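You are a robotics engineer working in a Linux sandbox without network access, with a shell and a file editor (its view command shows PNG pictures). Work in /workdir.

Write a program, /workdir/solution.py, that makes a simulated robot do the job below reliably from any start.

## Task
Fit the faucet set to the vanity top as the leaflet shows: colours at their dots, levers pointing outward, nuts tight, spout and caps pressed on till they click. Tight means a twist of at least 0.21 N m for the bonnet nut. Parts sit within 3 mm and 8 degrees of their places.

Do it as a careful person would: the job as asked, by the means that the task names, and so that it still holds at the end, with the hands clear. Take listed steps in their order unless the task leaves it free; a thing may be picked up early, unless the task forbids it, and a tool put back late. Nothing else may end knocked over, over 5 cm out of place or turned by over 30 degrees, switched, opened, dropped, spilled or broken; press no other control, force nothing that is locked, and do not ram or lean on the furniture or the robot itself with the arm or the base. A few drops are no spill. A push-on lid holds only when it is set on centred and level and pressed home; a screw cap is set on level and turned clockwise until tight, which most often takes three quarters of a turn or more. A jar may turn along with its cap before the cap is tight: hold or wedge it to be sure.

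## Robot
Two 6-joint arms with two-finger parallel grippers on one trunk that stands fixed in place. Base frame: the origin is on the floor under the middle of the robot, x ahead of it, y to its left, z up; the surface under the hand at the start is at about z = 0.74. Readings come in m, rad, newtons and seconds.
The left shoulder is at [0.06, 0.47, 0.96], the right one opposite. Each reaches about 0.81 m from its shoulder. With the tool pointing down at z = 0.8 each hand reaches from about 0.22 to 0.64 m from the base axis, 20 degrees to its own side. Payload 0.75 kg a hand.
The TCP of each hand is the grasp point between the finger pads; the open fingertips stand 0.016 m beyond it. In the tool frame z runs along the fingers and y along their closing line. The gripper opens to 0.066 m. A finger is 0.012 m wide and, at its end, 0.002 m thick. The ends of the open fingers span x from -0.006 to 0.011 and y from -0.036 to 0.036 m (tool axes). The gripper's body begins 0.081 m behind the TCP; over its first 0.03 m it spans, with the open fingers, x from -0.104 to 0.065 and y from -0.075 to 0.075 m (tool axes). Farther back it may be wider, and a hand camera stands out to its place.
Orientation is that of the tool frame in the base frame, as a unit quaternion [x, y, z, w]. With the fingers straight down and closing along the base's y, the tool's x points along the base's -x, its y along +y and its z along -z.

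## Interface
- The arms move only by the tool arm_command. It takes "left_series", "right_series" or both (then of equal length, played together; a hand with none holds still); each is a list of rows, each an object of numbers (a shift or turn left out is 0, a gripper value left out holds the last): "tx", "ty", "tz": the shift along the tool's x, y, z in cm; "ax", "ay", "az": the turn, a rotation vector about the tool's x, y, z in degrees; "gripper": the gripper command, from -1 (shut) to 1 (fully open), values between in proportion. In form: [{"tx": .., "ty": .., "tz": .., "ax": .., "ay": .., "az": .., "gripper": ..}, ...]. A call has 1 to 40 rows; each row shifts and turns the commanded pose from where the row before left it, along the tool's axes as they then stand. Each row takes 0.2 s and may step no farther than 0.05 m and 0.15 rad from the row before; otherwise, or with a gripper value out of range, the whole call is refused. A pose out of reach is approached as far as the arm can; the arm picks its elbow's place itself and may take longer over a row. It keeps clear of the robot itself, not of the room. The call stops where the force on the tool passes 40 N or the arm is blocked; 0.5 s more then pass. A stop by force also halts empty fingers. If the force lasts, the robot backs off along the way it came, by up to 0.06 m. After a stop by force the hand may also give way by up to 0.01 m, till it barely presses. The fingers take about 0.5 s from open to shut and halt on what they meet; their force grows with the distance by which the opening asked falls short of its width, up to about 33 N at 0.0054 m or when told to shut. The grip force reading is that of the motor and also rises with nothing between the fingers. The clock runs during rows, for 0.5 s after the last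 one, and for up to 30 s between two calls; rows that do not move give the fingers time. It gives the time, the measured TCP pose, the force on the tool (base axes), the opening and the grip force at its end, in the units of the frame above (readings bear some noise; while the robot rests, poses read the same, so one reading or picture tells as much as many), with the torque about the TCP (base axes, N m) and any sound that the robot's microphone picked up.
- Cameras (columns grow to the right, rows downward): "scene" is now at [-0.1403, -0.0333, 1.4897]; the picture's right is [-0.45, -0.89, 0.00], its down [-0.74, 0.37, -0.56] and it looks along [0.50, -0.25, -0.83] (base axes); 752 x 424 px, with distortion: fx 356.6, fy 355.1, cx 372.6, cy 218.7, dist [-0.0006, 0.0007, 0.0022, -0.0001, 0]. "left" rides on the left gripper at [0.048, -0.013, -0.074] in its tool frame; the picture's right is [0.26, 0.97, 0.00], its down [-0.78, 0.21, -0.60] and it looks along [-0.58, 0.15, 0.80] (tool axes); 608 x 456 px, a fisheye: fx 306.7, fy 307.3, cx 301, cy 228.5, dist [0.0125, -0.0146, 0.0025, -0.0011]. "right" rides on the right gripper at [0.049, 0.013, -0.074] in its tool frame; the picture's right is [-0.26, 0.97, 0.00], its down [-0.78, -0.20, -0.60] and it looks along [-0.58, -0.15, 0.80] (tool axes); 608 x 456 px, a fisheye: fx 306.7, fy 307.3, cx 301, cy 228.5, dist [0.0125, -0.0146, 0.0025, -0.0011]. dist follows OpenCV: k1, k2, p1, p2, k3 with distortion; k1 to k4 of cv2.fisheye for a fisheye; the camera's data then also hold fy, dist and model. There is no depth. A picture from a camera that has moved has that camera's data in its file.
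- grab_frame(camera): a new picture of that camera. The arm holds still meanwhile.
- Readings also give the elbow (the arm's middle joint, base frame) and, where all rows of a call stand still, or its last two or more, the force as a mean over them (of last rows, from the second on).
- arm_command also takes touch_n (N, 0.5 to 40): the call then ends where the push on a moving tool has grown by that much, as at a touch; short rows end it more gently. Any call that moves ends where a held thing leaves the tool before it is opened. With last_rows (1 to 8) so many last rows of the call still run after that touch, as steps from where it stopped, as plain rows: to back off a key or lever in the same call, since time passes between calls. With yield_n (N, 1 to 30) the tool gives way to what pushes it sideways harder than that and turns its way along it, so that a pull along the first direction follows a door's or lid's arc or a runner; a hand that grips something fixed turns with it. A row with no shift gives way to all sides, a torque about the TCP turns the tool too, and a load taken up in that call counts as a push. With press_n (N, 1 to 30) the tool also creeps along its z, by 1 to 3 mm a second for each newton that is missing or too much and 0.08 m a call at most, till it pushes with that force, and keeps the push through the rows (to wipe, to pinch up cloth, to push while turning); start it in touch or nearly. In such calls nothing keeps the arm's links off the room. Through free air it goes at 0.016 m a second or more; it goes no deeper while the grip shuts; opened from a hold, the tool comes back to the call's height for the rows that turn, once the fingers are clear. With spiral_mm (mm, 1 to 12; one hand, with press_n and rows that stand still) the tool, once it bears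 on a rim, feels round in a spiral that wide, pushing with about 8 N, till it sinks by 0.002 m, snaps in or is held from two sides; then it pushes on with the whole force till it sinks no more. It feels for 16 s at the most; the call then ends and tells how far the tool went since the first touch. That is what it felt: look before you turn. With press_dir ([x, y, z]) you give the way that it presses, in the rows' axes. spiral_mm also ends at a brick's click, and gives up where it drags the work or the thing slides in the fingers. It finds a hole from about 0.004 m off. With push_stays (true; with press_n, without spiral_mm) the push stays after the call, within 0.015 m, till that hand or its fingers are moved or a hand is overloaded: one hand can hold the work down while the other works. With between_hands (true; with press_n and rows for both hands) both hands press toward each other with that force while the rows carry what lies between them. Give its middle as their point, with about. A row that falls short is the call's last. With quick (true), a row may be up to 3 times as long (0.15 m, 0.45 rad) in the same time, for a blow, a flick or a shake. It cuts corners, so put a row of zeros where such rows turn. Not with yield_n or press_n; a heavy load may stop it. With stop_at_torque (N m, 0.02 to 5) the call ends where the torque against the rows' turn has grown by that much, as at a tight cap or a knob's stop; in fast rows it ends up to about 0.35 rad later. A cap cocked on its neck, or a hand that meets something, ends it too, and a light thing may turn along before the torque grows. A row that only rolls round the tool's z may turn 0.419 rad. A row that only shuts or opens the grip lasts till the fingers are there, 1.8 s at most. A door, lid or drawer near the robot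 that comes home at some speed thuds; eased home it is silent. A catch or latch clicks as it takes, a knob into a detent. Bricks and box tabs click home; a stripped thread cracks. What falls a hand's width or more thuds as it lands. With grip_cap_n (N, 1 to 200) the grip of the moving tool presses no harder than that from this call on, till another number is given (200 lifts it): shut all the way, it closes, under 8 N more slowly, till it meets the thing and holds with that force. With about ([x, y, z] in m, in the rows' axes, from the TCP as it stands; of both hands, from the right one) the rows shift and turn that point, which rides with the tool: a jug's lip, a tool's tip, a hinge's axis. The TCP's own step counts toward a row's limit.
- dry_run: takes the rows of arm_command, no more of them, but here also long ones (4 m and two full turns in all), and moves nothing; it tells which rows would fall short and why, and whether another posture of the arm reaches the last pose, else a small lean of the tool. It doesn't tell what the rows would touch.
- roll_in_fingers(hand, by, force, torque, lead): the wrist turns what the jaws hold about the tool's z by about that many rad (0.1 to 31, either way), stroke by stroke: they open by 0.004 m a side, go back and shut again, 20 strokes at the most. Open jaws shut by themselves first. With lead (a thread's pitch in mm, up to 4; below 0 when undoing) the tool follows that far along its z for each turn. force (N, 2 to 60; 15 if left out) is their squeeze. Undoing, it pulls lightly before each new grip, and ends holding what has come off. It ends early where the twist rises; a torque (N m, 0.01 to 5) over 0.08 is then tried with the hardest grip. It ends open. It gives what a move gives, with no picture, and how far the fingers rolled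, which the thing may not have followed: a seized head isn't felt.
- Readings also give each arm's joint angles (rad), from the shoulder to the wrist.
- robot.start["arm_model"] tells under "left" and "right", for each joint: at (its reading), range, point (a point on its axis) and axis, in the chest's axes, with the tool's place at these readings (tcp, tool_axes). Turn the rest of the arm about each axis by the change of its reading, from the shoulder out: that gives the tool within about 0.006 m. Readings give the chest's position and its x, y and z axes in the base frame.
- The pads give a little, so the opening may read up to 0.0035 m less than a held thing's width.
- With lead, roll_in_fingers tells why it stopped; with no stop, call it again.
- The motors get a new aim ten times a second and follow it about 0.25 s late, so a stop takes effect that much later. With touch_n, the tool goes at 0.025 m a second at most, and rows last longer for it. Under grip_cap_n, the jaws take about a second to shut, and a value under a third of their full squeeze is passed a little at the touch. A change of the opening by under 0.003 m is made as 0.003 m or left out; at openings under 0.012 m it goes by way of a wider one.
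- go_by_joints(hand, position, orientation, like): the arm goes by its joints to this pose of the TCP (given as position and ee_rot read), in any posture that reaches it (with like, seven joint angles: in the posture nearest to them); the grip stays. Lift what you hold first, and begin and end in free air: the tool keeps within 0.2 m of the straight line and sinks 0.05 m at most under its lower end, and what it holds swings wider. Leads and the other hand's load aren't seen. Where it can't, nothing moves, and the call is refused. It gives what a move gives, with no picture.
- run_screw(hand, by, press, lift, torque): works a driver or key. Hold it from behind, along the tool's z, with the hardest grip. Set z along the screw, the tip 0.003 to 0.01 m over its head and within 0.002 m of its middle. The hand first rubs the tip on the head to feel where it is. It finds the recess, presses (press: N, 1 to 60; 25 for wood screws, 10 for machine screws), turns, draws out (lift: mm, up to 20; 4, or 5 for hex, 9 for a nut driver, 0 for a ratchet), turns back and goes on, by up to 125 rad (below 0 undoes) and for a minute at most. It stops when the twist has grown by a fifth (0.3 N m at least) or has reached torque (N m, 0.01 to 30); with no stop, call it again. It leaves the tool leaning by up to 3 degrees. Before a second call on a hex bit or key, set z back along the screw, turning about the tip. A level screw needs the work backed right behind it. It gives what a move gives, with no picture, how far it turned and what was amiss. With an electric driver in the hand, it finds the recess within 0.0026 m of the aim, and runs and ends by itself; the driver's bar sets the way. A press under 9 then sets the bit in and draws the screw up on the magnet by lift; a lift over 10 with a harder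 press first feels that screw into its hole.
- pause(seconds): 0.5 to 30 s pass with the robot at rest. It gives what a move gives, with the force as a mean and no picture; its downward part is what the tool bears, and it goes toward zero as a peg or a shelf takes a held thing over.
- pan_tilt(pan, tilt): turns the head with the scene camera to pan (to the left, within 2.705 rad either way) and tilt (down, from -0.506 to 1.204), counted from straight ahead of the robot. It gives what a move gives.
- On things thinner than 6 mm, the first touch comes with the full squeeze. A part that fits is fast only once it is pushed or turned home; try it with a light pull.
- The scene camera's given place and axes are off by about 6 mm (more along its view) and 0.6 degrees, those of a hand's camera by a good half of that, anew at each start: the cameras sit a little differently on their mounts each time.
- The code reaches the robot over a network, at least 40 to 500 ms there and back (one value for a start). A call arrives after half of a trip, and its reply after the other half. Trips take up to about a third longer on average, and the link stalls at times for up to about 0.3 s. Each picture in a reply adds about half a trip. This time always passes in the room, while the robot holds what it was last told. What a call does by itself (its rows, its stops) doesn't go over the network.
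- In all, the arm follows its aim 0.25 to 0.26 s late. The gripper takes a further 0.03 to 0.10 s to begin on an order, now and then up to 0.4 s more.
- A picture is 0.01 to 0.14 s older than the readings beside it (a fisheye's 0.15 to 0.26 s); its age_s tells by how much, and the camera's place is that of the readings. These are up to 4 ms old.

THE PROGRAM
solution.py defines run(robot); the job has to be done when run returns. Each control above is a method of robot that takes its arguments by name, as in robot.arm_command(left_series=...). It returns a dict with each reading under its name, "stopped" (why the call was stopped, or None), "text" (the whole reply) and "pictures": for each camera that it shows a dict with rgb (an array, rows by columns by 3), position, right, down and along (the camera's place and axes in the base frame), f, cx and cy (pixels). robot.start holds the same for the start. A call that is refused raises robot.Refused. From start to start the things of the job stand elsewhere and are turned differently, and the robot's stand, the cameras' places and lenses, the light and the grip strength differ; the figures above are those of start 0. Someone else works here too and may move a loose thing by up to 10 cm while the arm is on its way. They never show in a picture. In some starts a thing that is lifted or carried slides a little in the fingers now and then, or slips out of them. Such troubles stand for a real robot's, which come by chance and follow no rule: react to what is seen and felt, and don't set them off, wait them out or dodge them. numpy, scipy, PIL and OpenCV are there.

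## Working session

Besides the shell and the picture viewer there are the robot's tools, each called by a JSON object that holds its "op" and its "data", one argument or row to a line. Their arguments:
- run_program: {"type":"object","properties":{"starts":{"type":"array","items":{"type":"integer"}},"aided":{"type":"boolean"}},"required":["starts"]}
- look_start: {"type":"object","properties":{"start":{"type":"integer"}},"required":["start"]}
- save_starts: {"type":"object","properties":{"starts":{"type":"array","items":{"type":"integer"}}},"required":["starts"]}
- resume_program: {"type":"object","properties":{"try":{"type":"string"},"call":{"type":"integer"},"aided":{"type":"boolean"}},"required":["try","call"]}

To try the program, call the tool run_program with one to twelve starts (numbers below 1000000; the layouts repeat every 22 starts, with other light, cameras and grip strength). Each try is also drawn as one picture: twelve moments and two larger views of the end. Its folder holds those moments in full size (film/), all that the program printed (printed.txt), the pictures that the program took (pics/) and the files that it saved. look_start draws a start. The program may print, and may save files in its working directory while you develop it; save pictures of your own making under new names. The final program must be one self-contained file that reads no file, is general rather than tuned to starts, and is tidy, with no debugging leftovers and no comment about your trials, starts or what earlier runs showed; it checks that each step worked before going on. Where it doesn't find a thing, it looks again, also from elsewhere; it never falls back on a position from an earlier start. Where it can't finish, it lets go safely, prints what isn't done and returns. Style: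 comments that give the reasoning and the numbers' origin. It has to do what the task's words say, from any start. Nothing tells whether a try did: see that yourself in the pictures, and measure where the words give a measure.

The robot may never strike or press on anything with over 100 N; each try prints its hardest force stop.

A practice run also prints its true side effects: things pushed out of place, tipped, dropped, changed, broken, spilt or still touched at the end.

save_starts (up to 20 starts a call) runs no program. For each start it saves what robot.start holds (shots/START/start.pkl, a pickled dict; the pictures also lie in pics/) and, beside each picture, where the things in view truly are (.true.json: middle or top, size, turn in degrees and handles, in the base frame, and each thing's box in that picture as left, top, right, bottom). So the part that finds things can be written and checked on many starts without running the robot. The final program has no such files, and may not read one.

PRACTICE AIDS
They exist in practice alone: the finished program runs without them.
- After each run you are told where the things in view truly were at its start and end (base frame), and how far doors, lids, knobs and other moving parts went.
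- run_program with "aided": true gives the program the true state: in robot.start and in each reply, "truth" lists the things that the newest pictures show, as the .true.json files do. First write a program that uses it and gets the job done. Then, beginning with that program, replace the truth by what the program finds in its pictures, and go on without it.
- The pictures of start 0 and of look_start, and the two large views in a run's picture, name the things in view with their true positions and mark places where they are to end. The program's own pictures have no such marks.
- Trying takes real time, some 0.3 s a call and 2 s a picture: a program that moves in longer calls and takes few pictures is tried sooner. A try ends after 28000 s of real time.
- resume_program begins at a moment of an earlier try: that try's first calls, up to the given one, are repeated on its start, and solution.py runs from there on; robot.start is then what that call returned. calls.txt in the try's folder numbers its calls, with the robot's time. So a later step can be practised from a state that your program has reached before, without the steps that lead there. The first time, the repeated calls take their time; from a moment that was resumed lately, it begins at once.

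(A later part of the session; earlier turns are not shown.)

```bash
cd /workdir; ls; wc -l src/*; cat src/m_job.py
```

```text
dev
pics
runs
shots
solution.py
src
start0
    85 src/a_geom.py
   342 src/c_vision.py
   217 src/d_shapes.py
   315 src/e_arm.py
    64 src/f_room.py
   390 src/g_world.py
     6 src/head.txt
   268 src/k_plan.py
   470 src/m_job.py
    12 src/z_run.py
  2169 total
# ---------------------------------------------------------------- the job

def in_hand_doubt(held, pad, sway):
    """How a part may sit otherwise than thought: the fingers centre it between them, but it can
    slide along them, sway about their closing line and roll on their faces."""
    frame = held.inv @ Pose(pad)
    carry = block_diag(frame.R, frame.R)
    carry[:3, 3:] = np.cross(frame.p, frame.R.T).T
    loose = np.diag([1.5 * MM, 0.8 * MM, 1.5 * MM, 0.4 * DEG, sway, 0.7 * DEG]) ** 2
    return carry @ loose @ carry.T + spread(0, 0, yaw=3 * DEG)


class Job:
    def __init__(self, robot):
        self.robot = robot
        self.right, self.left = self.arms = Arm(robot, 'right'), Arm(robot, 'left')
        self.scene = Scene(self.arms)
        self.astray, self.misses = None, []
        self.origin = None   # the stop from which the part in hand was taken

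    # ---- getting about

    @staticmethod
    def rest_pose(arm):
        return Pose(arm.shoulder + (0.24, 0, 0.12), hand_axes(0))

    def other(self, arm):
        return self.left if arm is self.right else self.right

    def terrain(self, arm, part=None):
        """What stands in this arm's way: the other hand, and all things but the part."""
        other = self.other(arm)
        return self.scene.terrain([part, arm.load], [other.pose(body) for body in hand_bodies(other.opening)])

    def park(self, arm):
        if arm.load is None and norm(arm.pose.p - self.rest_pose(arm).p) > 0.05:
            arm.follow(route(arm, self.rest_pose(arm), self.terrain(arm)))

    def travel(self, arm, goal):
        # Where a part has just changed hands, the right one is on top and has to leave first.
        if arm is self.left or norm(self.left.pose.p - arm.pose.p) > 0.2:
            self.park(self.other(arm))
        arm.follow(route(arm, goal, self.terrain(arm)))
        self.park(self.other(arm))

    # ---- looking

    def overview(self, asides):
        """Looks down on the table from high up, each time from elsewhere, to find the vanity."""
        # Each view: its target's x and y, its distance, and the hand's yaw, tilt and lean.
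        tours = {self.right: [(0.48, -0.15, 0.42, -20, 0, 0), (0.42, -0.25, 0.45, -35, 0, 0),
                              (0.47, -0.33, 0.40, 20, 5, -15), (0.42, -0.4, 0.42, 50, 0, 0)],
                 self.left: [(0.3, 0, 0.36, 20, -15, 10), (0.38, -0.15, 0.42, -20, 0, 0), (0.42, -0.2, 0.45, 25, 0, 0)]}
        views, aside = [], next(asides)
        for arm, tour in tours.items():
            other, snaps = self.other(arm), []
            other.follow(other.sweep(other.q, other.reach(self.rest_pose(other))))
            arm.nudge(-arm.errors)
            for x, y, distance, *angles in tour:
                goal = viewpoint(arm, np.array([x, y + aside, TABLE]), distance, *np.multiply(angles, DEG))
                if goal:
                    arm.follow(arm.sweep(arm.q, arm.reach(goal)))
                snaps.append(arm.snap())
            arm.find_mount(snaps)
            views += [HandView(arm, *snap) for snap in snaps]
        self.scene.find_vanity(views)
        return views

    def survey(self):
        views = self.persist(self.overview, iter((0, 0.12, -0.1)), tries=3)
        # The parts lie on both sides of the vanity. Each view: its target in the vanity's frame, yaw and tilt.
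        tours = {self.left: [(-0.17, 0.24, 60, -24), (-0.24, 0.3, 30, -24), (-0.17, 0.36, 60, -24),
                             (-0.03, 0.42, 30, -24), (-0.03, 0.42, -30, -12)],
                 self.right: [(-0.03, -0.3, -60, -24), (-0.03, -0.24, -30, -24), (-0.17, -0.36, 0, -24),
                              (-0.17, -0.34, 60, -24), (-0.17, -0.44, 55, -24)]}
        closer = []
        for arm, tour in tours.items():
            for x, y, *angles in tour:
                goal = viewpoint(arm, self.scene.vanity.pose((x, y, TABLE - DECK)), 0.35, *np.multiply(angles, DEG))
                if goal:
                    self.persist(self.travel, arm, goal, tries=2)
                closer.append(arm.look())
                self.scene.sight_vanity(closer[-1])
        self.scene.learn_colours(views + closer)
        self.scene.find_leaflet(views)
        if not self.scene.find_parts(views + closer):
            self.persist(self.search_table, tries=2)

    def areas(self, near):
        """The middles of the patches into which the table falls, as far as the hands reach; the nearest first."""
        beside, under = box((-170, 60, 250), both(290, 510), [-85]), box((-90, 90), [0], [-85])
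        return sorted((middle for middle in self.scene.vanity.pose(np.r_[beside, under])
                       if any(norm(middle - arm.shoulder) < 0.85 for arm in self.arms)),
                      key=lambda middle: norm(middle - near))

    def look_round(self, target, distance, tilts=(-24, -5, 15)):
        """Views of a place from several sides, taken as they are asked for."""
        arm = min(self.arms, key=lambda arm: norm(target - arm.shoulder))
        terrain = self.scene.terrain()
        poses = lookouts(arm, target, distance, tilts, terrain)
        for pose in (poses + lookouts(arm, target, distance + 0.04, range(-30, 31, 15), terrain))[:3]:
            self.travel(arm, pose)
            if arm.opening < OPEN - 3 * MM:
                arm.open()
            view = arm.look()
            self.scene.sight_vanity(view)
            yield view

    def search_table(self):
        """Looks again, patch by patch, till the set is complete."""
        for middle in self.areas(self.right.shoulder):
            if self.scene.find_parts(list(self.look_round(middle, 0.3))):
                break

    def choose(self, kind, near):
        loose = [part for part in self.scene.parts if part.kind is kind and not part.fitted]
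        if not loose:
            self.search_table()
            raise Trouble(f'the {kind.name} was not found')
        return min(loose, key=lambda part: norm(part.pose.p - near))

    def hunt(self, goal):
        """Finds the part that has gone astray. It may also be back in its holder, or on its goal."""
        part, last = self.astray.part, self.astray.place
        # A lever jams on its peg or stem at any height, with its handle drooping and turned aside.
        skews = itertools.product(range(0, 13, 4), range(-30, 31, 6)) if part.kind is LEVER else [(0, 0)]
        seats = [Thing(part.kind, rest.pose.shifted(Z * up) @ Pose(R=about_z(yaw * DEG) @ about_y(droop * DEG)),
                       sunk=sunk - up, clear=rest.clear - up)
                 for droop, yaw in skews for rest, sunk in ((part, part.sunk), (goal, -1.0))
                 for up in np.arange(0, max(rest.clear, MM), 5 * MM)]
        for middle in [np.r_[last[:2], min(self.scene.terrain().height(last), DECK)]] + self.areas(last):
            found = self.scene.find_stray(part.kind, list(self.look_round(middle, 0.3)), middle, 0.17, seats)
            if found:
                views = list(self.look_round(found.middle, 0.17 + np.ptp(part.kind.points) / 2))
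                found = self.scene.find_stray(part.kind, views, found.middle, 0.04, seats)
            if found:
                self.astray = None
                return self.scene.enter(views, found)
        raise Trouble(f'the {part.kind.name} is nowhere to be seen')

    def look_in_hand(self, arm):
        """Measures how the part sits in the fingers. One view tells its tilt less well than the
        pose in which it was gripped, which therefore stands unless the part has plainly slid."""
        part, view = arm.load, arm.look()
        shape, pad = part.kind.shape, arm.grip.pad

        def fit(pose, sway):
            starts = [pose @ restart for restart in part.kind.restarts]
            return view.best_fit(shape, starts, in_hand_doubt(arm.held, pad, sway), pose)

        def merit(match):
            """The farther a part is to have slid (m) and swayed (rad), the better it has to fit."""
            slide = (gripped @ Pose(arm.held.inv(pad))).twist_to(match.pose @ Pose(arm.held.inv(pad)))
            return match.score - 4 * norm(slide[:3]) - 0.45 * norm(slide[3:]) + 0.07 * (match is unmoved)

        gripped = view.hand @ arm.held
        unmoved = fit(gripped, 0.4 * DEG)
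        shifts = grid(20 * MM, 0.7 * MM, view.hand.R[:, 0], view.hand.R[:, 2])
        shifts = shifts[(shifts[:, 2] < 6 * MM) & (norm(shifts[:, :2]) < 5 * MM)]   # a slide goes mostly downward
        swayed = [view.hand @ arm.held.turned(turn(Y * angle * DEG), pad) for angle in (0, *both(6, 12, 20))]
        best = max([unmoved] + [fit(view.slide(shape, pose, shifts), 3 * DEG) for pose in swayed], key=merit)
        trace('hand', view, part, best)
        if best.score > 0.35:
            arm.held = view.hand.inv @ best.pose
        view.cover(best.pose(part.kind.points))
        self.scene.sight_vanity(view)

    # ---- carrying

    def pick(self, part, carry):
        arm, grip, handed = carry.arm, carry.grip, self.left.load is part
        grasp, terrain = part.pose @ carry.grasp, self.scene.terrain([part])
        # Fingers that reach under an overhang have to come and go a little flatter than they point.
        roofed = terrain.headroom(grasp(hand_points(grip.gape)), 0) < -30 * MM
        slant = grasp.axis / grasp.axis[2] * [1.3, 1.3, 1] if roofed else Z
        hover = grasp.shifted(slant * (min(part.points[:, 2].max() - grasp(grip.pad)[2], 30 * MM) + 25 * MM))
        hover = hover.shifted(terrain.leeway(hover(hand_points(grip.gape))))
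        roomy = terrain.headroom(hover(hand_points(OPEN)), 8 * MM) > 8 * MM
        arm.grip = grip
        arm.open(OPEN if roomy else grip.gape)
        self.travel(arm, hover)
        before, view = part.middle, arm.look()
        self.scene.unsettle(part, *(4 * MM, 4 * MM, 2 * DEG, 4 * DEG) * handed)
        for corners in fingers(FINGER_BLADE, self.left.opening) * handed:
            view.cover(self.left.pose(corners), 1)
        self.misses.append(grasp)
        if not self.scene.sight(view, part, 0.35) or norm(part.middle - before) > 12 * MM:
            if handed:
                raise Trouble(f'the {part.kind.name} is not seen in the other hand')
            raise Astray(part, before, 'is not where it was')
        arm.open(grip.gape)
        for _ in range(2):   # a joint may break loose as it is relaxed
            arm.ease(part.pose @ carry.grasp, grip.pad, slant)
            arm.relax()
            held, point = arm.pose.inv @ part.pose, carry.grasp(grip.pad)
            if norm(held(point) - grip.pad) < 4 * MM:
                break
        else:
            raise Trouble(f'the fingers did not get down beside the {part.kind.name}')
        arm.shut(grip.force)
        trace('shut', arm, grip)
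        if not max(grip.width - 4 * MM, grip.width / 2) < arm.opening < grip.width + 3 * MM:
            raise Trouble(f'the {part.kind.name} was missed')
        self.misses.pop()
        self.origin = self.origin if handed else Stop(part.pose, part.clear)
        # The fingers have centred the part and set it parallel to their faces.
        held = held.turned(swing(held.R @ grip.axis, held.R @ grip.axis * [1, 0, 1]), held(point))
        arm.load, arm.held = part, held.shifted(-Y * held(point)[1])
        if handed:
            self.release(self.left)
            back = [self.left.reach(self.left.pose @ Pose(-Z * far * MM), like=self.left.q) for far in (12, 25, 38, 50)]
            self.left.follow([q for q in back if q is not None])
        lifted = arm.pose.shifted(slant * max(35 * MM, part.clear + 12 * MM))
        lifted = lifted.shifted(terrain.leeway(lifted(cloud_of(arm))) * (part.clear == 0))
        arm.move(lifted, 0.04)
        if arm.pose.p[2] < lifted.p[2] - 6 * MM:   # the arm sags under a heavy part
            arm.move(lifted, 0.04, steady=True)

    def poise(self, carry):
        """Brings the part's foot plumb over its place, just clear of it."""
        arm, above = carry.arm, carry.end.shifted(Z * (carry.stop.clear + 4 * MM))
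        if carry.stop.clear and carry.grip.axis[0]:   # pushed down by its handle, a lever locks unless that is high
            above = above @ Pose(R=about_y(-3.5 * DEG))
        self.travel(arm, above.shifted(Z * 16 * MM) @ arm.held.inv)
        self.look_in_hand(arm)
        arm.ease(above @ arm.held.inv, arm.held.p)

    @staticmethod
    def lower(arm, place, gate, free):
        """Lets the part down in short steps until it bears, which is when the push exceeds the free
        one. It is steered till it is in its gate. Gives its foot's height over its place."""
        for _ in range(40):
            off = place - arm.pose(arm.held.p)
            height = -off[2]
            trace('lower', arm, off)
            if arm.push() > free + 2.2 or height < -4 * MM:
                break
            step = np.clip(0.6 * min(height, abs(height - gate)), 2.5 * MM, 6 * MM)
            arm.inch(-Z * step, 0.7 * off * (height > gate - 4 * MM), arm.held.p)
        return height

    @staticmethod
    def release(arm):
        arm.load = None
        arm.relax()
        arm.open(arm.grip.gape)
        if arm.opening < arm.grip.gape - 3 * MM:   # the tips are wedged in something, which they would take along
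            arm.open((arm.opening + arm.grip.width) / 2)
            arm.move(arm.pose.shifted(Z * 8 * MM), 0.02)
            arm.open(arm.grip.gape)

    @staticmethod
    def withdraw(arm, part):
        arm.follow(ascent(arm, arm.q, part.points[:, 2].max() + 35 * MM)[1:])

    def set_down(self, carry):
        arm, part = carry.arm, carry.arm.load
        self.lower(arm, carry.end.p, 5 * MM, arm.free_push())
        part.put(Pose([*arm.pose(arm.held.p)[:2], carry.end.p[2]], carry.end.R))
        if carry.stop.dangling:
            poses, part.pose = laying(arm.pose, arm.pose @ arm.held), laid(arm.pose @ arm.held)
            arm.follow([q for start, end in zip(poses, poses[1:]) for q in arm.line(start, end, 0.06)])
        self.release(arm)
        self.withdraw(arm, part)

    def fetch(self, part, goal):
        """Brings the part over its goal in the right hand, by way of other stops if need be."""
        for _ in range(5):
            for arm in self.arms:
                if arm.load:
                    part.put(arm.pose @ arm.held)
            carry = Planner(self.scene, part, goal, self.misses).next_carry()
            if carry.arm.load is None:
                self.pick(part, carry)
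            self.poise(carry)
            if carry.stop is goal:
                return carry
            if not carry.stop.aloft:
                self.set_down(carry)
        raise Trouble(f'the {part.kind.name} could not be brought over')

    # ---- fitting

    @staticmethod
    def grip_nut(arm, stroke):
        """Turns the open hand back to the start of the stroke and grips there."""
        now = np.argmin([norm(arm.pose.twist_to(hand)[3:]) for hand in stroke])
        back = [hand.shifted(Z * 12 * MM) for hand in stroke[now::-1]]
        arm.follow(arm.line(arm.pose, back[0], 0.05) + [arm.reach(hand) for hand in back])
        arm.ease(stroke[0], NUT_GRIP.pad)
        arm.shut(HARDEST)
        if abs(arm.opening - NUT_GRIP.width) > 4 * MM:
            raise Trouble('the bonnet nut was missed')

    def tighten(self, nut, home):
        arm, foot = self.right, home.p + Z * 2 * MM   # halfway down its thread
        stroke, snug, turned = plan_strokes(arm, foot, self.scene.terrain([nut])), False, 0
        trace('strokes', len(stroke), np.arccos(-stroke[0].axis[2]) / DEG)
        arm.grip = NUT_GRIP
        arm.open(NUT_GRIP.gape)
        self.travel(arm, stroke[0].shifted(Z * 12 * MM))
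        while turned < 6 * 360:   # the thread has some three turns
            self.grip_nut(arm, stroke)
            start, held, twists = arm.pose, arm.pose.inv(foot), []
            # The fingers slip and wander off a tight nut, so the turn goes in short pieces, and
            # in very short ones from a fresh grip once the nut has met resistance.
            pieces = np.arange(1.5, 21, 1.5)[:, None] if snug else np.array_split(
                np.arange(1, len(stroke)) * 5, int(np.ceil(len(stroke) / 5 - 0.2)))
            aims = [arm.aim()]
            for angles in pieces:
                aims = aims[-1:] + [arm.chain.joints(start.turned(turn(-Z * angle * DEG), foot)) + BEARING
                                    for angle in angles]
                stopped = arm.drive(aims, stop_at_torque=1.0 if snug else 0.25)
                twists.append(arm.torque[2])
                wandered = norm((arm.pose(held) - foot)[:2]) > 3.5 * MM
                trace('turn', arm, foot - arm.pose(held))
                if stopped or wandered or (np.mean(twists[-3:]) > 0.38 if snug else twists[-1] > 0.22):
                    break
            else:
                stopped = wandered = False
            turned += angles[-1]
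            arm.relax()
            arm.open(NUT_GRIP.gape)
            # The wrist's own friction, 0.04 N m, is in the reading.
            if snug and np.convolve(twists, np.ones(3) / 3).max() > TIGHT + 0.1:
                if not self.sits(nut, home):
                    raise Trouble('the bonnet nut binds before it is down')
                return
            snug = bool(stopped or wandered or twists[-1] > 0.22)
        raise Trouble('the bonnet nut does not get tight')

    @staticmethod
    def wiggle(arm, place, radius, push):
        """Rubs the part round its place with a light push, until it sinks."""
        start, inward, led = arm.pose(arm.held.p), arm.bearing(place) + np.pi, np.zeros(2)
        for angle in np.arange(6) * np.pi / 3:
            lead = led + (place + about_z(inward + angle)[:, 0] * radius - arm.pose(arm.held.p))[:2]
            lead *= min(1, (radius + 2 * MM) / norm(lead))   # more would prise a stuck part out of the fingers
            arm.bear(np.clip(push - arm.push(), -2, 2), lead - led, arm.held.p)
            led = lead
            trace('wiggle', arm, place - arm.pose(arm.held.p))
            if arm.pose(arm.held.p)[2] < start[2] - 2 * MM:
                return
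        arm.bear(0, -led, arm.held.p)

    def set_on(self, carry):
        arm, part, place = carry.arm, carry.arm.load, carry.end.p
        for attempt in range(3):
            if attempt:
                self.poise(carry)   # it may have slid in the fingers
            free = arm.free_push()
            for radius in (0, 1.2 * MM, 2 * MM, 3 * MM):
                if radius:
                    self.wiggle(arm, place, radius, free + 3)
                height = self.lower(arm, place, FITS[part.kind].gate - FITS[part.kind].rest, free)
                if height < 2.8 * MM:
                    return
        if height > carry.stop.clear - 10 * MM:
            raise Trouble(f'the {part.kind.name} does not go on')
        # It is on far enough not to fall. Let go, it may right itself, and it can be gripped afresh.
        part.put(arm.pose @ arm.held, clear=carry.stop.clear - height)
        self.release(arm)
        self.withdraw(arm, part)
        raise Astray(part, place, 'has jammed')

    @staticmethod
    def press(arm):
        arm.shut(HARDEST)
        start = arm.pose(arm.grip.pad)
        for _ in range(16):
            trace('press', arm, start - arm.pose(arm.grip.pad))
            if arm.clicked:
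                return
            if arm.push() < 26:   # push fits take 24 N at the most
                arm.bear(3, 0.7 * (start - arm.pose(arm.grip.pad)), arm.grip.pad)
        raise Trouble(f'the {arm.load.kind.name} did not click')

    def sits(self, part, pose):
        """Looks whether the part has that pose."""
        # A lever droops by all the play on its stem, which from the side could pass for a turn.
        droop, tilt = (3.5 * DEG, 1 * DEG) if part.kind is LEVER else (0, 3 * DEG)
        part.pose, seen = pose @ Pose(R=about_y(droop)), False
        self.scene.unsettle(part, 1.2 * MM, 5 * MM, tilt, 6 * DEG)
        for view in self.look_round(part.middle, 0.15 + part.kind.top / 2, tilts=(30,)):
            if self.scene.sight(view, part):
                seen = True
                trace('sits', self, part, part.middle - pose(part.kind.middle), pose.twist_to(part.pose)[3:])
                if part.is_at(pose):
                    return True
        if not seen and not part.fitted:
            raise Astray(part, pose.p, 'is not seen in its place')
        return False

    def place(self, kind, home):
        """Sets a part of this kind on its place, and presses it home if it is a push fit."""
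        arm, fit, pressed = self.right, FITS[kind], kind in (*CAPS, SPOUT)
        goal = Stop(home.shifted(Z * (fit.rest - fit.home)), fit.clear - fit.rest)
        part = self.hunt(goal) if self.astray else arm.load or self.left.load or self.choose(kind, home.p)
        if pressed or arm.load or not part.is_at(goal.pose):
            if not (pressed and arm.load and arm.clicked):
                self.set_on(self.fetch(part, goal))
            trace('down', self, part, home)
            if pressed:
                self.press(arm)
            part.put(home, sunk=-fit.home, clear=goal.clear)
            self.release(arm)
            self.withdraw(arm, part)
            if not pressed and not self.sits(part, goal.pose):
                raise Trouble(f'the {kind.name} does not sit right')
        part.fitted = True
        return part

    # ---- keeping at it

    def recover(self):
        """Opens the fingers that hold nothing."""
        for arm in self.arms:
            if arm.grip and not arm.load and arm.opening < arm.grip.gape - 3 * MM:
                self.release(arm)

    def persist(self, action, *arguments, tries=9):
        for left in range(tries)[::-1]:
            try:
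                self.recover()
                return action(*arguments)
            except (Trouble, self.robot.Refused, ValueError) as trouble:   # a fit to a poor view may be singular
                trace('FAIL', trouble)
                if isinstance(trouble, Astray):
                    self.astray, self.left.load, self.right.load = trouble, None, None
                    self.scene.parts.remove(trouble.part)
                if not left:
                    raise Trouble(trouble) from None
                print(f'Trying again, as {trouble}.')

    def put_back(self, arm):
        """Returns the part in hand to where it was taken from, or else to the nearest free place."""
        planner = Planner(self.scene, arm.load, self.origin, [])
        held = [Carry(0.0, arm, arm.grip, arm.held.inv)]
        for stop in [self.origin] + planner.stops(arm):
            for carry in carries(arm.load.kind, held, stop, planner.terrain)[:not stop.aloft]:
                self.poise(carry)
                return self.set_down(carry)
        raise Trouble(f'there is no place for the {arm.load.kind.name}')

    def clear_hands(self):
        for arm, action in itertools.product(self.arms, (self.put_back, self.park)):
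            try:
                if arm.load or action == self.park and self.scene.vanity:
                    self.recover()
                    action(arm)
            except (Trouble, self.robot.Refused) as trouble:
                print(f'The {arm.side} hand is not clear: {trouble}.')

    def fit(self, kind, place, yaw=0.0):
        home = self.scene.vanity.pose @ Pose(place + Z * FITS[kind].home, turn(Z * yaw))
        self.misses, self.right.clicked = [], False
        part = self.persist(self.place, kind, home)
        if kind is NUT:
            self.persist(self.tighten, part, home, tries=3)
        part.pose = home
        trace('done', self, part, home)


def steps(red_side):
    """The leaflet's steps in their order: a kind of part, its place and, if that matters, its heading."""
    hot, cold = VALVES[red_side], VALVES[1 - red_side]
    return [(CARTRIDGES[0], hot), (CARTRIDGES[1], cold), (NUT, hot), (NUT, cold),
            (RING, cold), (RING, hot), (RING, SHANK), (SLEEVE, SHANK), (BELL, hot), (BELL, cold),
            (LEVER, hot, heading(hot)), (LEVER, cold, heading(cold)), (CAPS[0], hot), (CAPS[1], cold),
            (STOPPER, DRAIN), (PIN, GUIDE), (SPOUT, SHANK, heading(DRAIN))]
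```

```bash
cd /workdir; cat src/g_world.py; cat src/z_run.py; cat src/head.txt
```

```text
# ---------------------------------------------------------------- where things are

class Thing:
    """Something on the table. In a holder, it may be sunk in, and has to rise to be clear."""

    def __init__(self, kind, pose, holder=None, sunk=-1.0, clear=0.0):
        self.kind, self.pose, self.holder, self.sunk, self.clear = kind, pose, holder, sunk, clear
        self.fitted = False

    def put(self, pose, sunk=-1.0, clear=0.0):
        self.pose, self.holder, self.sunk, self.clear = pose, None, sunk, clear

    @property
    def points(self):
        return self.pose(self.kind.points)

    @property
    def middle(self):
        return self.pose(self.kind.middle)

    @property
    def doubt(self):
        """How it may lie otherwise than thought. What stands upright has its height and tilt from
        the ground; but a lever off its peg doesn't stand."""
        stands = self.pose.axis[2] > np.cos(3.5 * DEG) and (self.kind is not LEVER or self.holder)
        height, tilt = (0.6 * MM, 0.8 * DEG) if stands else (2 * MM, 4 * DEG)
        return spread(4 * MM, height, tilt, 4 * DEG, self.pose.R)

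    def nudge(self, twist):
        self.pose = self.pose.nudged(twist)

    def is_at(self, pose):
        """Within the task's 3 mm and 8 degrees; a part that hasn't dropped in shows by its height.
        A turn of 3.5 degrees already takes a lever's middle 2 mm aside."""
        off, skew = self.pose(Z * self.kind.middle) - pose(Z * self.kind.middle), pose.twist_to(self.pose)[3:]
        return (norm(off[:2]) < 3 * MM and abs(off[2]) < 2.5 * MM and norm(skew[:2]) < 7 * DEG
                and (self.kind.round or abs(skew[2]) < 3.5 * DEG))


class Belief:
    """A Kalman filter over the errors of both arms and the poses of the things. Each sighting
    tells where a thing is and, at the same time, how far the arm is from where it reads."""
    # What no calibration removes: the encoders' ticks, as they show at the camera.
    JITTER = spread(0.25 * MM, 0.3 * MM, 0.07 * DEG, 0.07 * DEG)

    def __init__(self):
        self.spans, self.covariance = {}, np.zeros((0, 0))

    def doubt(self, owner, covariance):
        """Enters an arm or thing anew, forgetting how well it was known."""
        if owner not in self.spans:
            self.spans[owner] = slice(len(self.covariance), len(self.covariance) + len(covariance))
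            self.covariance = np.pad(self.covariance, (0, len(covariance)))
        span = self.spans[owner]
        self.covariance[span] = self.covariance[:, span] = 0
        self.covariance[span, span] = covariance

    def expect(self, view, thing):
        """How the thing's apparent twist depends on the state, and its covariance."""
        arm, tiny = view.arm, 1e-6
        cameras = [Chain(*arm.build, arm.errors + step).pose(view.q) @ arm.mount
                   for step in np.eye(len(arm.errors)) * tiny]
        cameras += [view.pose.nudged(step) for step in np.eye(6) * tiny]
        shifts = np.transpose([thing.pose.twist_to(view.pose @ c.inv @ thing.pose) for c in cameras]) / tiny
        slopes = np.zeros((6, len(self.covariance)))
        slopes[:, self.spans[arm]], slopes[:, self.spans[thing]] = shifts[:, :-6], np.eye(6)
        return slopes, slopes @ self.covariance @ slopes.T + shifts[:, -6:] @ self.JITTER @ shifts[:, -6:].T

    def learn(self, thing, match, slopes, doubt):
        """Takes in a match that was fitted with that doubt round the thing's pose."""
        gain = self.covariance @ slopes.T @ np.linalg.inv(doubt)
        change = gain @ thing.pose.twist_to(match.pose)
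        remains = np.linalg.inv(np.linalg.inv(doubt) + match.information)
        self.covariance -= gain @ (doubt - remains) @ gain.T
        self.covariance = (self.covariance + self.covariance.T) / 2
        for owner, span in self.spans.items():
            owner.nudge(change[span])


def dots_in(view, channel):
    """Where round spots of a primary colour on white lie, if they are at the deck's height."""
    rgb = view.rgb.astype(np.float32)
    strong = rgb[..., channel] > 1.45 * np.delete(rgb, channel, 2).max(2) * (1 if channel == 0 else 0.85) + 5
    *_, stats, centres = cv2.connectedComponentsWithStats((strong & (view.clear > 0)).astype(np.uint8))
    found = []
    for area, centre in zip(stats[1:, cv2.CC_STAT_AREA], centres[1:]):
        place = view.on_level(centre, DECK)
        rim = disc(8, 16)[0]
        if area > 15 and 0.4 < area / (cv2.contourArea(view.project(place + rim).astype(np.float32)) + 1) < 1.8:
            around = view.sample(rgb, view.project(place + 2 * rim)).min(1)
            if np.median(around) > 2 * view.sample(rgb, centre).min():
                found.append(place)
    return found


def colours_of(picture, white, cloth):
    """Sorts pixels by value and by red and blue over green, all relative to the deck's white."""
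    rgb = np.float32((picture + 2.0) / white)
    value, red, blue = rgb.max(-1), rgb[..., 0] / rgb[..., 1], rgb[..., 2] / rgb[..., 1]
    like_cloth = np.hypot(red - cloth[0] / cloth[1], blue - cloth[2] / cloth[1]) < 0.1
    plain = (np.hypot(red - 1, blue - 1.03) < 0.17) & ~like_cloth
    change = np.log((picture + np.float32(20)) / (cv2.medianBlur(picture, 121) + np.float32(20)))
    odd = cv2.dilate(np.uint8(np.ptp(change, axis=-1) / 0.12 + abs(change.mean(-1)) / 0.3 > 1), np.ones((3, 3)))
    tests = ((CLOTH, like_cloth), (BLACK, (value < 0.2) | plain & (value < 0.42)),
             (GREY, plain & (value > 0.33) & (value < 0.85)), (WHITE, plain & (value > 0.7)),
             (WOOD, (abs(red - 1.2) < 0.12) & (abs(blue - 0.74) < 0.11)),
             (BRASS, (abs(red - 1.25) < 0.25) & (blue < 0.63)),
             (RED, (red > 1.7) & (value > 0.2)), (BLUE, (blue > 1.55) & (value > 0.25)), (ODD, odd))
    return sum(test.astype(np.uint16) * np.uint16(colour) for colour, test in tests)


class Mosaic:
    """How far several views agree on a colour, at any height above a patch of ground."""
    STEP = 3 * MM

    def __init__(self, views, centre, reach, terrain=None):
        xs, ys = np.meshgrid(*(np.arange(c - r, c + r, self.STEP) for c, r in zip(centre, reach)), indexing='ij')
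        heights = terrain.height(np.dstack([xs, ys])) if terrain else np.full(xs.shape, TABLE)
        self.views, self.ground, self.layers, self.shares = views, np.dstack([xs, ys, heights]), {}, {}

    def share(self, colour, level):
        if level not in self.layers:
            pixels = [view.project(self.ground + Z * level * self.STEP) for view in self.views]
            shown = np.array([view.shows(p) & (unit(view.pose.p - self.ground)[..., 2] > 0.55)
                              for view, p in zip(self.views, pixels)])
            seen = [view.sample(view.colours, p, cv2.INTER_NEAREST) for view, p in zip(self.views, pixels)]
            self.layers[level] = seen * shown, shown.sum(0)
        if (colour, level) not in self.shares:
            seen, count = self.layers[level]
            self.shares[colour, level] = np.float32((seen & colour > 0).sum(0) / (count + 0.3))
        return self.shares[colour, level]

    def likely(self, looks, postures, free, count):
        """The poses whose colours are most like the looks, with their scores."""
        scores = []
        for posture in postures:
            score = 1
            for colour, points in looks:
                cells = np.round(posture(points) / self.STEP).astype(int)
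                size = abs(cells[:, :2]).max()
                stencil = np.zeros((2 * size + 1,) * 2)
                stencil[cells[:, 0] + size, cells[:, 1] + size] = 1
                share = self.share(colour, round(cells[:, 2].mean()))
                score = score * abs(cv2.filter2D(share, -1, stencil / stencil.sum(), borderType=cv2.BORDER_CONSTANT))
            scores.append(score ** (1 / len(looks)))
        best, which = np.max(scores, 0), np.argmax(scores, 0)
        best = 0.9 * best + 0.1 * cv2.GaussianBlur(best, (0, 0), 3)   # gives a plateau a peak
        peaks = np.argwhere((best == cv2.dilate(best, np.ones((9, 9)))) & (best > 0.2) & free)
        return [(postures[which[peak]].shifted(self.ground[peak]), best[peak])
                for peak in sorted(map(tuple, peaks), key=lambda peak: -best[peak])[:count]]


def seek(view, shape, pose, doubt, reach, restarts):
    """Fits a shape that may lie as far as the reach beside the line of sight to its pose."""
    sight = pose.p - view.pose.p
    across = unit(np.cross(sight, view.pose.R[:, 0]))
    shifts = grid(reach, max(norm(sight) / view.focal[0], reach / 25), across, np.cross(unit(sight), across))
    slid = view.slide(shape, pose, shifts)
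    return view.best_fit(shape, [slid @ restart for restart in restarts], doubt, pose)


class Scene:
    """The vanity and the parts, as far as they have been seen."""

    def __init__(self, arms):
        self.arms, self.belief, self.vanity, self.parts = arms, Belief(), None, []
        self.furniture, self.whites, self.cloths = [*STAND], {}, {}

    def find_vanity(self, views):
        """Finds the vanity by its two dots and calibrates both arms on it."""
        pairs = [(view, red, blue) for view in views for red in dots_in(view, 0) for blue in dots_in(view, 2)]
        pairs.sort(key=lambda pair: abs(norm(pair[1] - pair[2]) - norm(DOTS[0] - DOTS[1])))
        for first, red, blue in pairs[:8]:
            self.red_side = int(red[1] < blue[1])
            R = turn(Z * heading(np.cross(blue - red if self.red_side else red - blue, Z)))
            self.vanity = Thing(Kind('vanity', VANITY), Pose((red + blue) / 2 - R @ DOTS.mean(0), R))
            self.reopen(spread(0.03, 1e-6, yaw=0.1))
            if self.sight_vanity(first):
                break
        else:
            raise Trouble('the vanity was not found')
        views = sorted(views, key=lambda view: norm(view.pose.p - first.pose.p))
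        missed = [view for view in views[1:] if not self.sight_vanity(view)]
        for view in missed:
            self.sight_vanity(view)
        # The first corrections are too large to be linear, so the filter starts over from there.
        # From now on the vanity stays put: all other poses are relative to it.
        self.reopen(spread(1e-6, 1e-6))
        used = [view.arm for view in views if self.sight_vanity(view)]
        if min(used.count(arm) for arm in self.arms) < 2:
            raise Trouble('the vanity was seen too seldom')

    def reopen(self, vanity_doubt):
        self.belief.doubt(self.vanity, vanity_doubt)
        for arm in self.arms:
            self.belief.doubt(arm, ARM_DOUBT)

    def exposed(self, thing):
        """The thing's shape, less what the vanity and its fittings hide of it."""
        near = [part for part in self.parts if part.fitted and norm(part.pose.p - thing.pose.p) < 0.15]
        return Exposed(thing.kind.shape, thing.sunk, [(other.kind.shape, thing.pose.inv @ other.pose)
                                                      for other in [self.vanity, *near] if other is not thing])

    def sight_vanity(self, view):
        vanity, shape = self.vanity, self.exposed(self.vanity)
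        slopes, doubt = self.belief.expect(view, vanity)
        unsure = np.sqrt(doubt[0, 0] + doubt[1, 1])
        match, least = view.fit(shape, vanity.pose, doubt), 0.55
        if match.score < least and match.seen > 0.2:   # the filter may be surer of the arm than it ought to be
            wide = view.fit(shape, vanity.pose, doubt, reaches=(12, 8, 5, 3, 2, 1.5, 1.2))
            if wide.score > match.score + 0.12:
                match, least = wide, 0.55 if unsure > 2 * MM else 0.48
        if match.score < 0.65 and match.seen > 0.2 and unsure > 2 * MM:
            shifts = [dot - vanity.pose(DOTS[side]) for channel, side in ((0, self.red_side), (2, 1 - self.red_side))
                      for dot in dots_in(view, channel)]
            for shift in [np.zeros(3)] + [shift for shift in shifts if norm(shift) < 4 * unsure]:
                rough = view.fit(Group(*DECK_MARKS), vanity.pose.shifted(shift), doubt, vanity.pose,
                                 (25, 18, 12, 8, 5))
                match = max(match, view.fit(shape, rough.pose, doubt, vanity.pose), key=lambda m: m.score)
        trace('vanity', view, vanity, match)
        if match.score < least or match.seen < 0.2:
            return False
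        self.belief.learn(vanity, match, slopes, doubt)
        return True

    def terrain(self, without=(), more=()):
        bodies = [*more] + [self.vanity.pose(points) for points in VANITY_BODIES]
        bodies += [(part.pose @ seat)(np.r_[band(4, 0), band(4, height / MM)])
                   for part in self.parts if part.kind is BOARD for _, seat, height in BOARD.holds]
        return Terrain(bodies + self.furniture + [part.points for part in self.parts if part not in without])

    def learn_colours(self, views):
        """Each camera has its own cast: takes white from the deck, and the table's colour beside it."""
        def commonest(arm, points):
            pixels = [(view, view.project(self.vanity.pose(points))) for view in views if view.arm is arm]
            samples = np.concatenate([v.sample(v.rgb, p)[v.shows(p)] for v, p in pixels]) + 2.0
            alike = norm(unit(samples)[:, None] - unit(samples)) < 0.025
            return np.median(samples[alike[alike.sum(1).argmax()]], 0)

        self.whites = {arm: commonest(arm, box((-200, -100, 30), (-180, -50, 50, 180), [0])) for arm in self.arms}
        rim = self.vanity.pose(np.linspace(CORNERS, np.roll(CORNERS, -1, 0), 20, axis=1).reshape(-1, 3))
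        for view in views:
            cv2.fillPoly(view.clear, [np.int32(view.project(rim))], 0)
        beside = box(range(-220, 0, 30), (-500, -420, -340, 340, 420, 500), [-85])
        self.cloths = {arm: commonest(arm, beside) / self.whites[arm] for arm in self.arms}

    def find_leaflet(self, views):
        """The leaflet stands behind the vanity, where the hands have to keep clear of it."""
        edges, shifts, found = Wire(*map(line, SHEET, np.roll(SHEET, 1, 0), [12] * 4)), grid(0.13, 5 * MM), []
        for yaw in np.arange(-24, 25, 3) * DEG:
            pose = self.vanity.pose @ Pose((0.22, 0, TABLE - DECK), turn(Z * yaw))
            scores = np.divide(*np.sum([view.tally(edges, pose, shifts) for view in views], 0))
            found.append((scores.max(), pose.shifted(shifts[scores.argmax()])))
        _, pose = max(found, key=lambda pair: pair[0])
        trace('leaflet', _ * 100, self.vanity.pose.inv(pose.p) * 1000, heading(pose.R[:, 0]) / DEG)
        self.furniture.append(pose(filled(LEAFLET, 0.03)))

    def unsettle(self, thing, *deviations):
        self.belief.doubt(thing, spread(*deviations, thing.pose.R) if deviations else thing.doubt)

    def credit(self, view, kind, pose):
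        """How much a score counts. The black ring has faint edges, but its colour vouches for it."""
        shade = np.median(view.sample(view.rgb, view.project(pose(band(22.5, 7)))) / self.whites[view.arm])
        return 1.4 if kind is RING and shade < 0.45 else 1.0

    def sight(self, view, thing, least=0.45):
        """Corrects the thing's pose, and the arm's, by a view; tells whether the view shows it."""
        slopes, doubt = self.belief.expect(view, thing)
        shape, unsure = self.exposed(thing), np.sqrt(np.trace(doubt[:3, :3]))
        if thing.kind.holds:
            match = view.fit(shape, thing.pose, doubt, reaches=(12, 8, 5, 3, 2)[3 * int(unsure < 3 * MM):])
        else:
            match = seek(view, shape, thing.pose, doubt, 2 * unsure, thing.kind.restarts)
        twist, score = thing.pose.twist_to(match.pose), match.score * self.credit(view, thing.kind, match.pose)
        trace('sight', view, thing, match)
        if score < least or match.seen < 0.18 or surprise(twist, doubt) > 5:
            return False
        self.belief.learn(thing, match, slopes, doubt)
        return True

    @staticmethod
    def witnesses(views, thing, count=3):
        """The nearest views that show the thing."""
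        shares = {view: view.shows(view.project(thing.points)).mean() for view in views}
        return sorted((view for view in views if shares[view] > 0.45),
                      key=lambda view: norm(view.pose.p - thing.middle) / shares[view])[:count]

    def support(self, views, thing):
        """How well the edges in the best views bear out that the thing is about there."""
        shape, doubt, scores = self.exposed(thing), thing.doubt, []
        for view in self.witnesses(views, thing, 5):
            match = (view.fit(shape, thing.pose, doubt, reaches=(12, 8, 5, 3, 2)) if thing.kind.holds else
                     seek(view, shape, thing.pose, doubt, 5 * MM, thing.kind.restarts))
            scores.append(match.score * self.credit(view, thing.kind, match.pose))
        return np.mean(sorted(scores)[-2:]) if scores else 0.0

    def align(self, views, thing, reach=10 * MM, step=1.25 * MM):
        """Slides the thing to where the views show most of its outline; gives that share."""
        shifts, views = grid(reach, step), self.witnesses(views, thing)
        if len(views) < 2:
            return 0.0
        shares = np.divide(*np.sum([view.tally(thing.kind.shape, thing.pose, shifts) for view in views], 0))
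        thing.pose = thing.pose.shifted(shifts[shares.argmax()])
        return shares.max() * max(self.credit(view, thing.kind, thing.pose) for view in views)

    def enter(self, views, thing):
        self.unsettle(thing)
        for view in self.witnesses(views, thing):
            self.sight(view, thing, 0.4)
        self.parts.append(thing)
        return thing

    def mosaic(self, views, centre, reach, terrain=None):
        for view in views:
            if view.colours is None:
                view.colours = colours_of(view.rgb, self.whites[view.arm], self.cloths[view.arm])
        return Mosaic(views, centre, reach, terrain)

    def vacant(self, ground):
        """Which points of this patch are on level ground that nothing known takes up."""
        marks = [self.vanity.pose(shape.hull() + place) for shape, place in VANITY.members[1:]]
        taken = self.terrain(more=[points + Z * 2 * MM for points in marks]).height(ground)
        level = cv2.morphologyEx(ground[..., 2], cv2.MORPH_GRADIENT, np.ones((5, 5))) < 8 * MM
        return level & (taken < ground[..., 2] + MM) & (taken < DECK + MM)

    def apart(self, thing):
        """Whether the thing keeps clear of the known parts and marks, whose outlines may pass for its own."""
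        others = [(part.middle, part.kind.radius) for part in self.parts if not part.kind.holds]
        others += [(self.vanity.pose(place), 0) for _, place in VANITY.members]
        return all(norm(thing.middle - middle) > 0.8 * (thing.kind.radius + radius) for middle, radius in others)

    def comb(self, kind, mosaic, free):
        """Where a standing part's outline fits best on all the free ground."""
        things = [Thing(kind, Pose(place)) for place in mosaic.ground[::10, ::10][free[::10, ::10]]]
        things.sort(key=lambda thing: -self.align(mosaic.views, thing, 24 * MM, 2 * MM))
        return list(filter(self.apart, things))[:8]

    def by_colours(self, kind, mosaic, count):
        """Things of this kind that stand on the table, the likeliest first."""
        found = mosaic.likely(kind.looks, kind.postures([-Z], 5), self.vacant(mosaic.ground), count + 5)
        rated = [(score, self.support(mosaic.views, Thing(kind, pose)), Thing(kind, pose)) for pose, score in found]
        rated.sort(key=lambda rating: -rating[0] * rating[1] ** 2)
        trace('hunt', kind, rated)
        return [thing for _, support, thing in rated[:count] if support > 0.45]

    def by_outline(self, kind, mosaic, count):
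        """Colours may fail: black is lost in a shadow, and chrome takes on the tint of the room."""
        things = self.comb(kind, mosaic, self.vacant(mosaic.ground)) if kind in (RING, BELL, STOPPER) else []
        return [thing for thing in things[:4 * count] if self.support(mosaic.views, thing) > 0.45]

    def find_parts(self, views):
        """Enters what is still missing of the set; tells whether it is complete now."""
        def lack(kind):
            return INVENTORY[kind] - sum(part.kind is kind for part in self.parts)

        mosaic = self.mosaic(views, self.vanity.pose.p, (0.33, 0.6))
        for search in (self.by_colours, self.by_outline):
            for kind in filter(lack, INVENTORY):
                for thing in itertools.islice(filter(self.apart, search(kind, mosaic, lack(kind))), lack(kind)):
                    self.enter(views, thing)
                    for content, seat, clear in kind.holds:
                        sunk = kind.top - seat.p[2] - 0.1 * MM
                        self.enter(views, Thing(content, thing.pose @ seat, thing, sunk, clear))
        return not any(map(lack, INVENTORY))

    def find_stray(self, kind, views, centre, reach, seats):
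        """Finds a part that may have come to rest anyhow, or in one of some seats; None if it can't."""
        small = [part for part in self.parts if not part.kind.holds]
        for view, part in itertools.product(views, small):
            if not part.fitted:
                view.cover(part.points, 1)
        mosaic = self.mosaic(views, centre, (reach + 0.05,) * 2, self.terrain(small))
        free = self.vacant(mosaic.ground) & (norm((mosaic.ground - centre)[..., :2]) < reach)
        step = 5 if np.ptp(kind.points) > 0.06 else 12   # degrees: a step moves its ends by some 4 mm
        seats = [Thing(kind, seat.pose, sunk=seat.sunk, clear=seat.clear)
                 for seat in seats if norm(seat.middle - centre) < reach + 0.1]
        seats.sort(key=lambda seat: -self.align(views, seat, 2.5 * MM))
        rated = [(self.support(views, seat), seat) for seat in seats[:8]]
        for down in (kind.stands, *kind.falls):
            postures = kind.postures([down], step)
            found = [pair for posture in postures for pair in mosaic.likely([(ODD, kind.points)], [posture], free, 8)]
            things = [Thing(kind, pose) for pose, _ in sorted(found, key=lambda pair: -pair[1])[:100]]
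            things += self.comb(kind, mosaic, free) if kind.round and down[2] == -1 else []
            shares = {thing: self.align(views, thing) for thing in things}
            # Other edges may pass for the outline in each view by itself, but hardly in all at once.
            rated += [(min(self.support(views, thing), 1.15 * shares[thing]), thing)
                      for thing in sorted(filter(self.apart, things), key=shares.get)[-3:]]
        rated.sort(key=lambda pair: -pair[0] - 0.02 * pair[1].pose.axis[2])   # in doubt, it hasn't turned over
        trace('hunt', kind, [(0, support, thing) for support, thing in rated])
        return rated[0][1] if rated and rated[0][0] > 0.5 else None
def run(robot):
    job, todo = Job(robot), steps(0)
    try:
        job.survey()
        todo = steps(job.scene.red_side)
        while todo:
            job.fit(*todo[0])
            todo.pop(0)
        print('The faucet set is fitted.')
    except Trouble as trouble:
        print(f'Stopped, as {trouble}. Not fitted:', ', '.join(kind.name for kind, *_ in todo))
    job.clear_hands()
"""Fits a widespread faucet set to a vanity top, in the order of its leaflet.

The arms read their poses only to some millimetres and degrees, far less finely than the parts
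fit. So the hand cameras find all things by their outlines, and each sighting also calibrates the
arm. The right arm fits the parts; the left one brings it those that lie out of its reach.
"""
```

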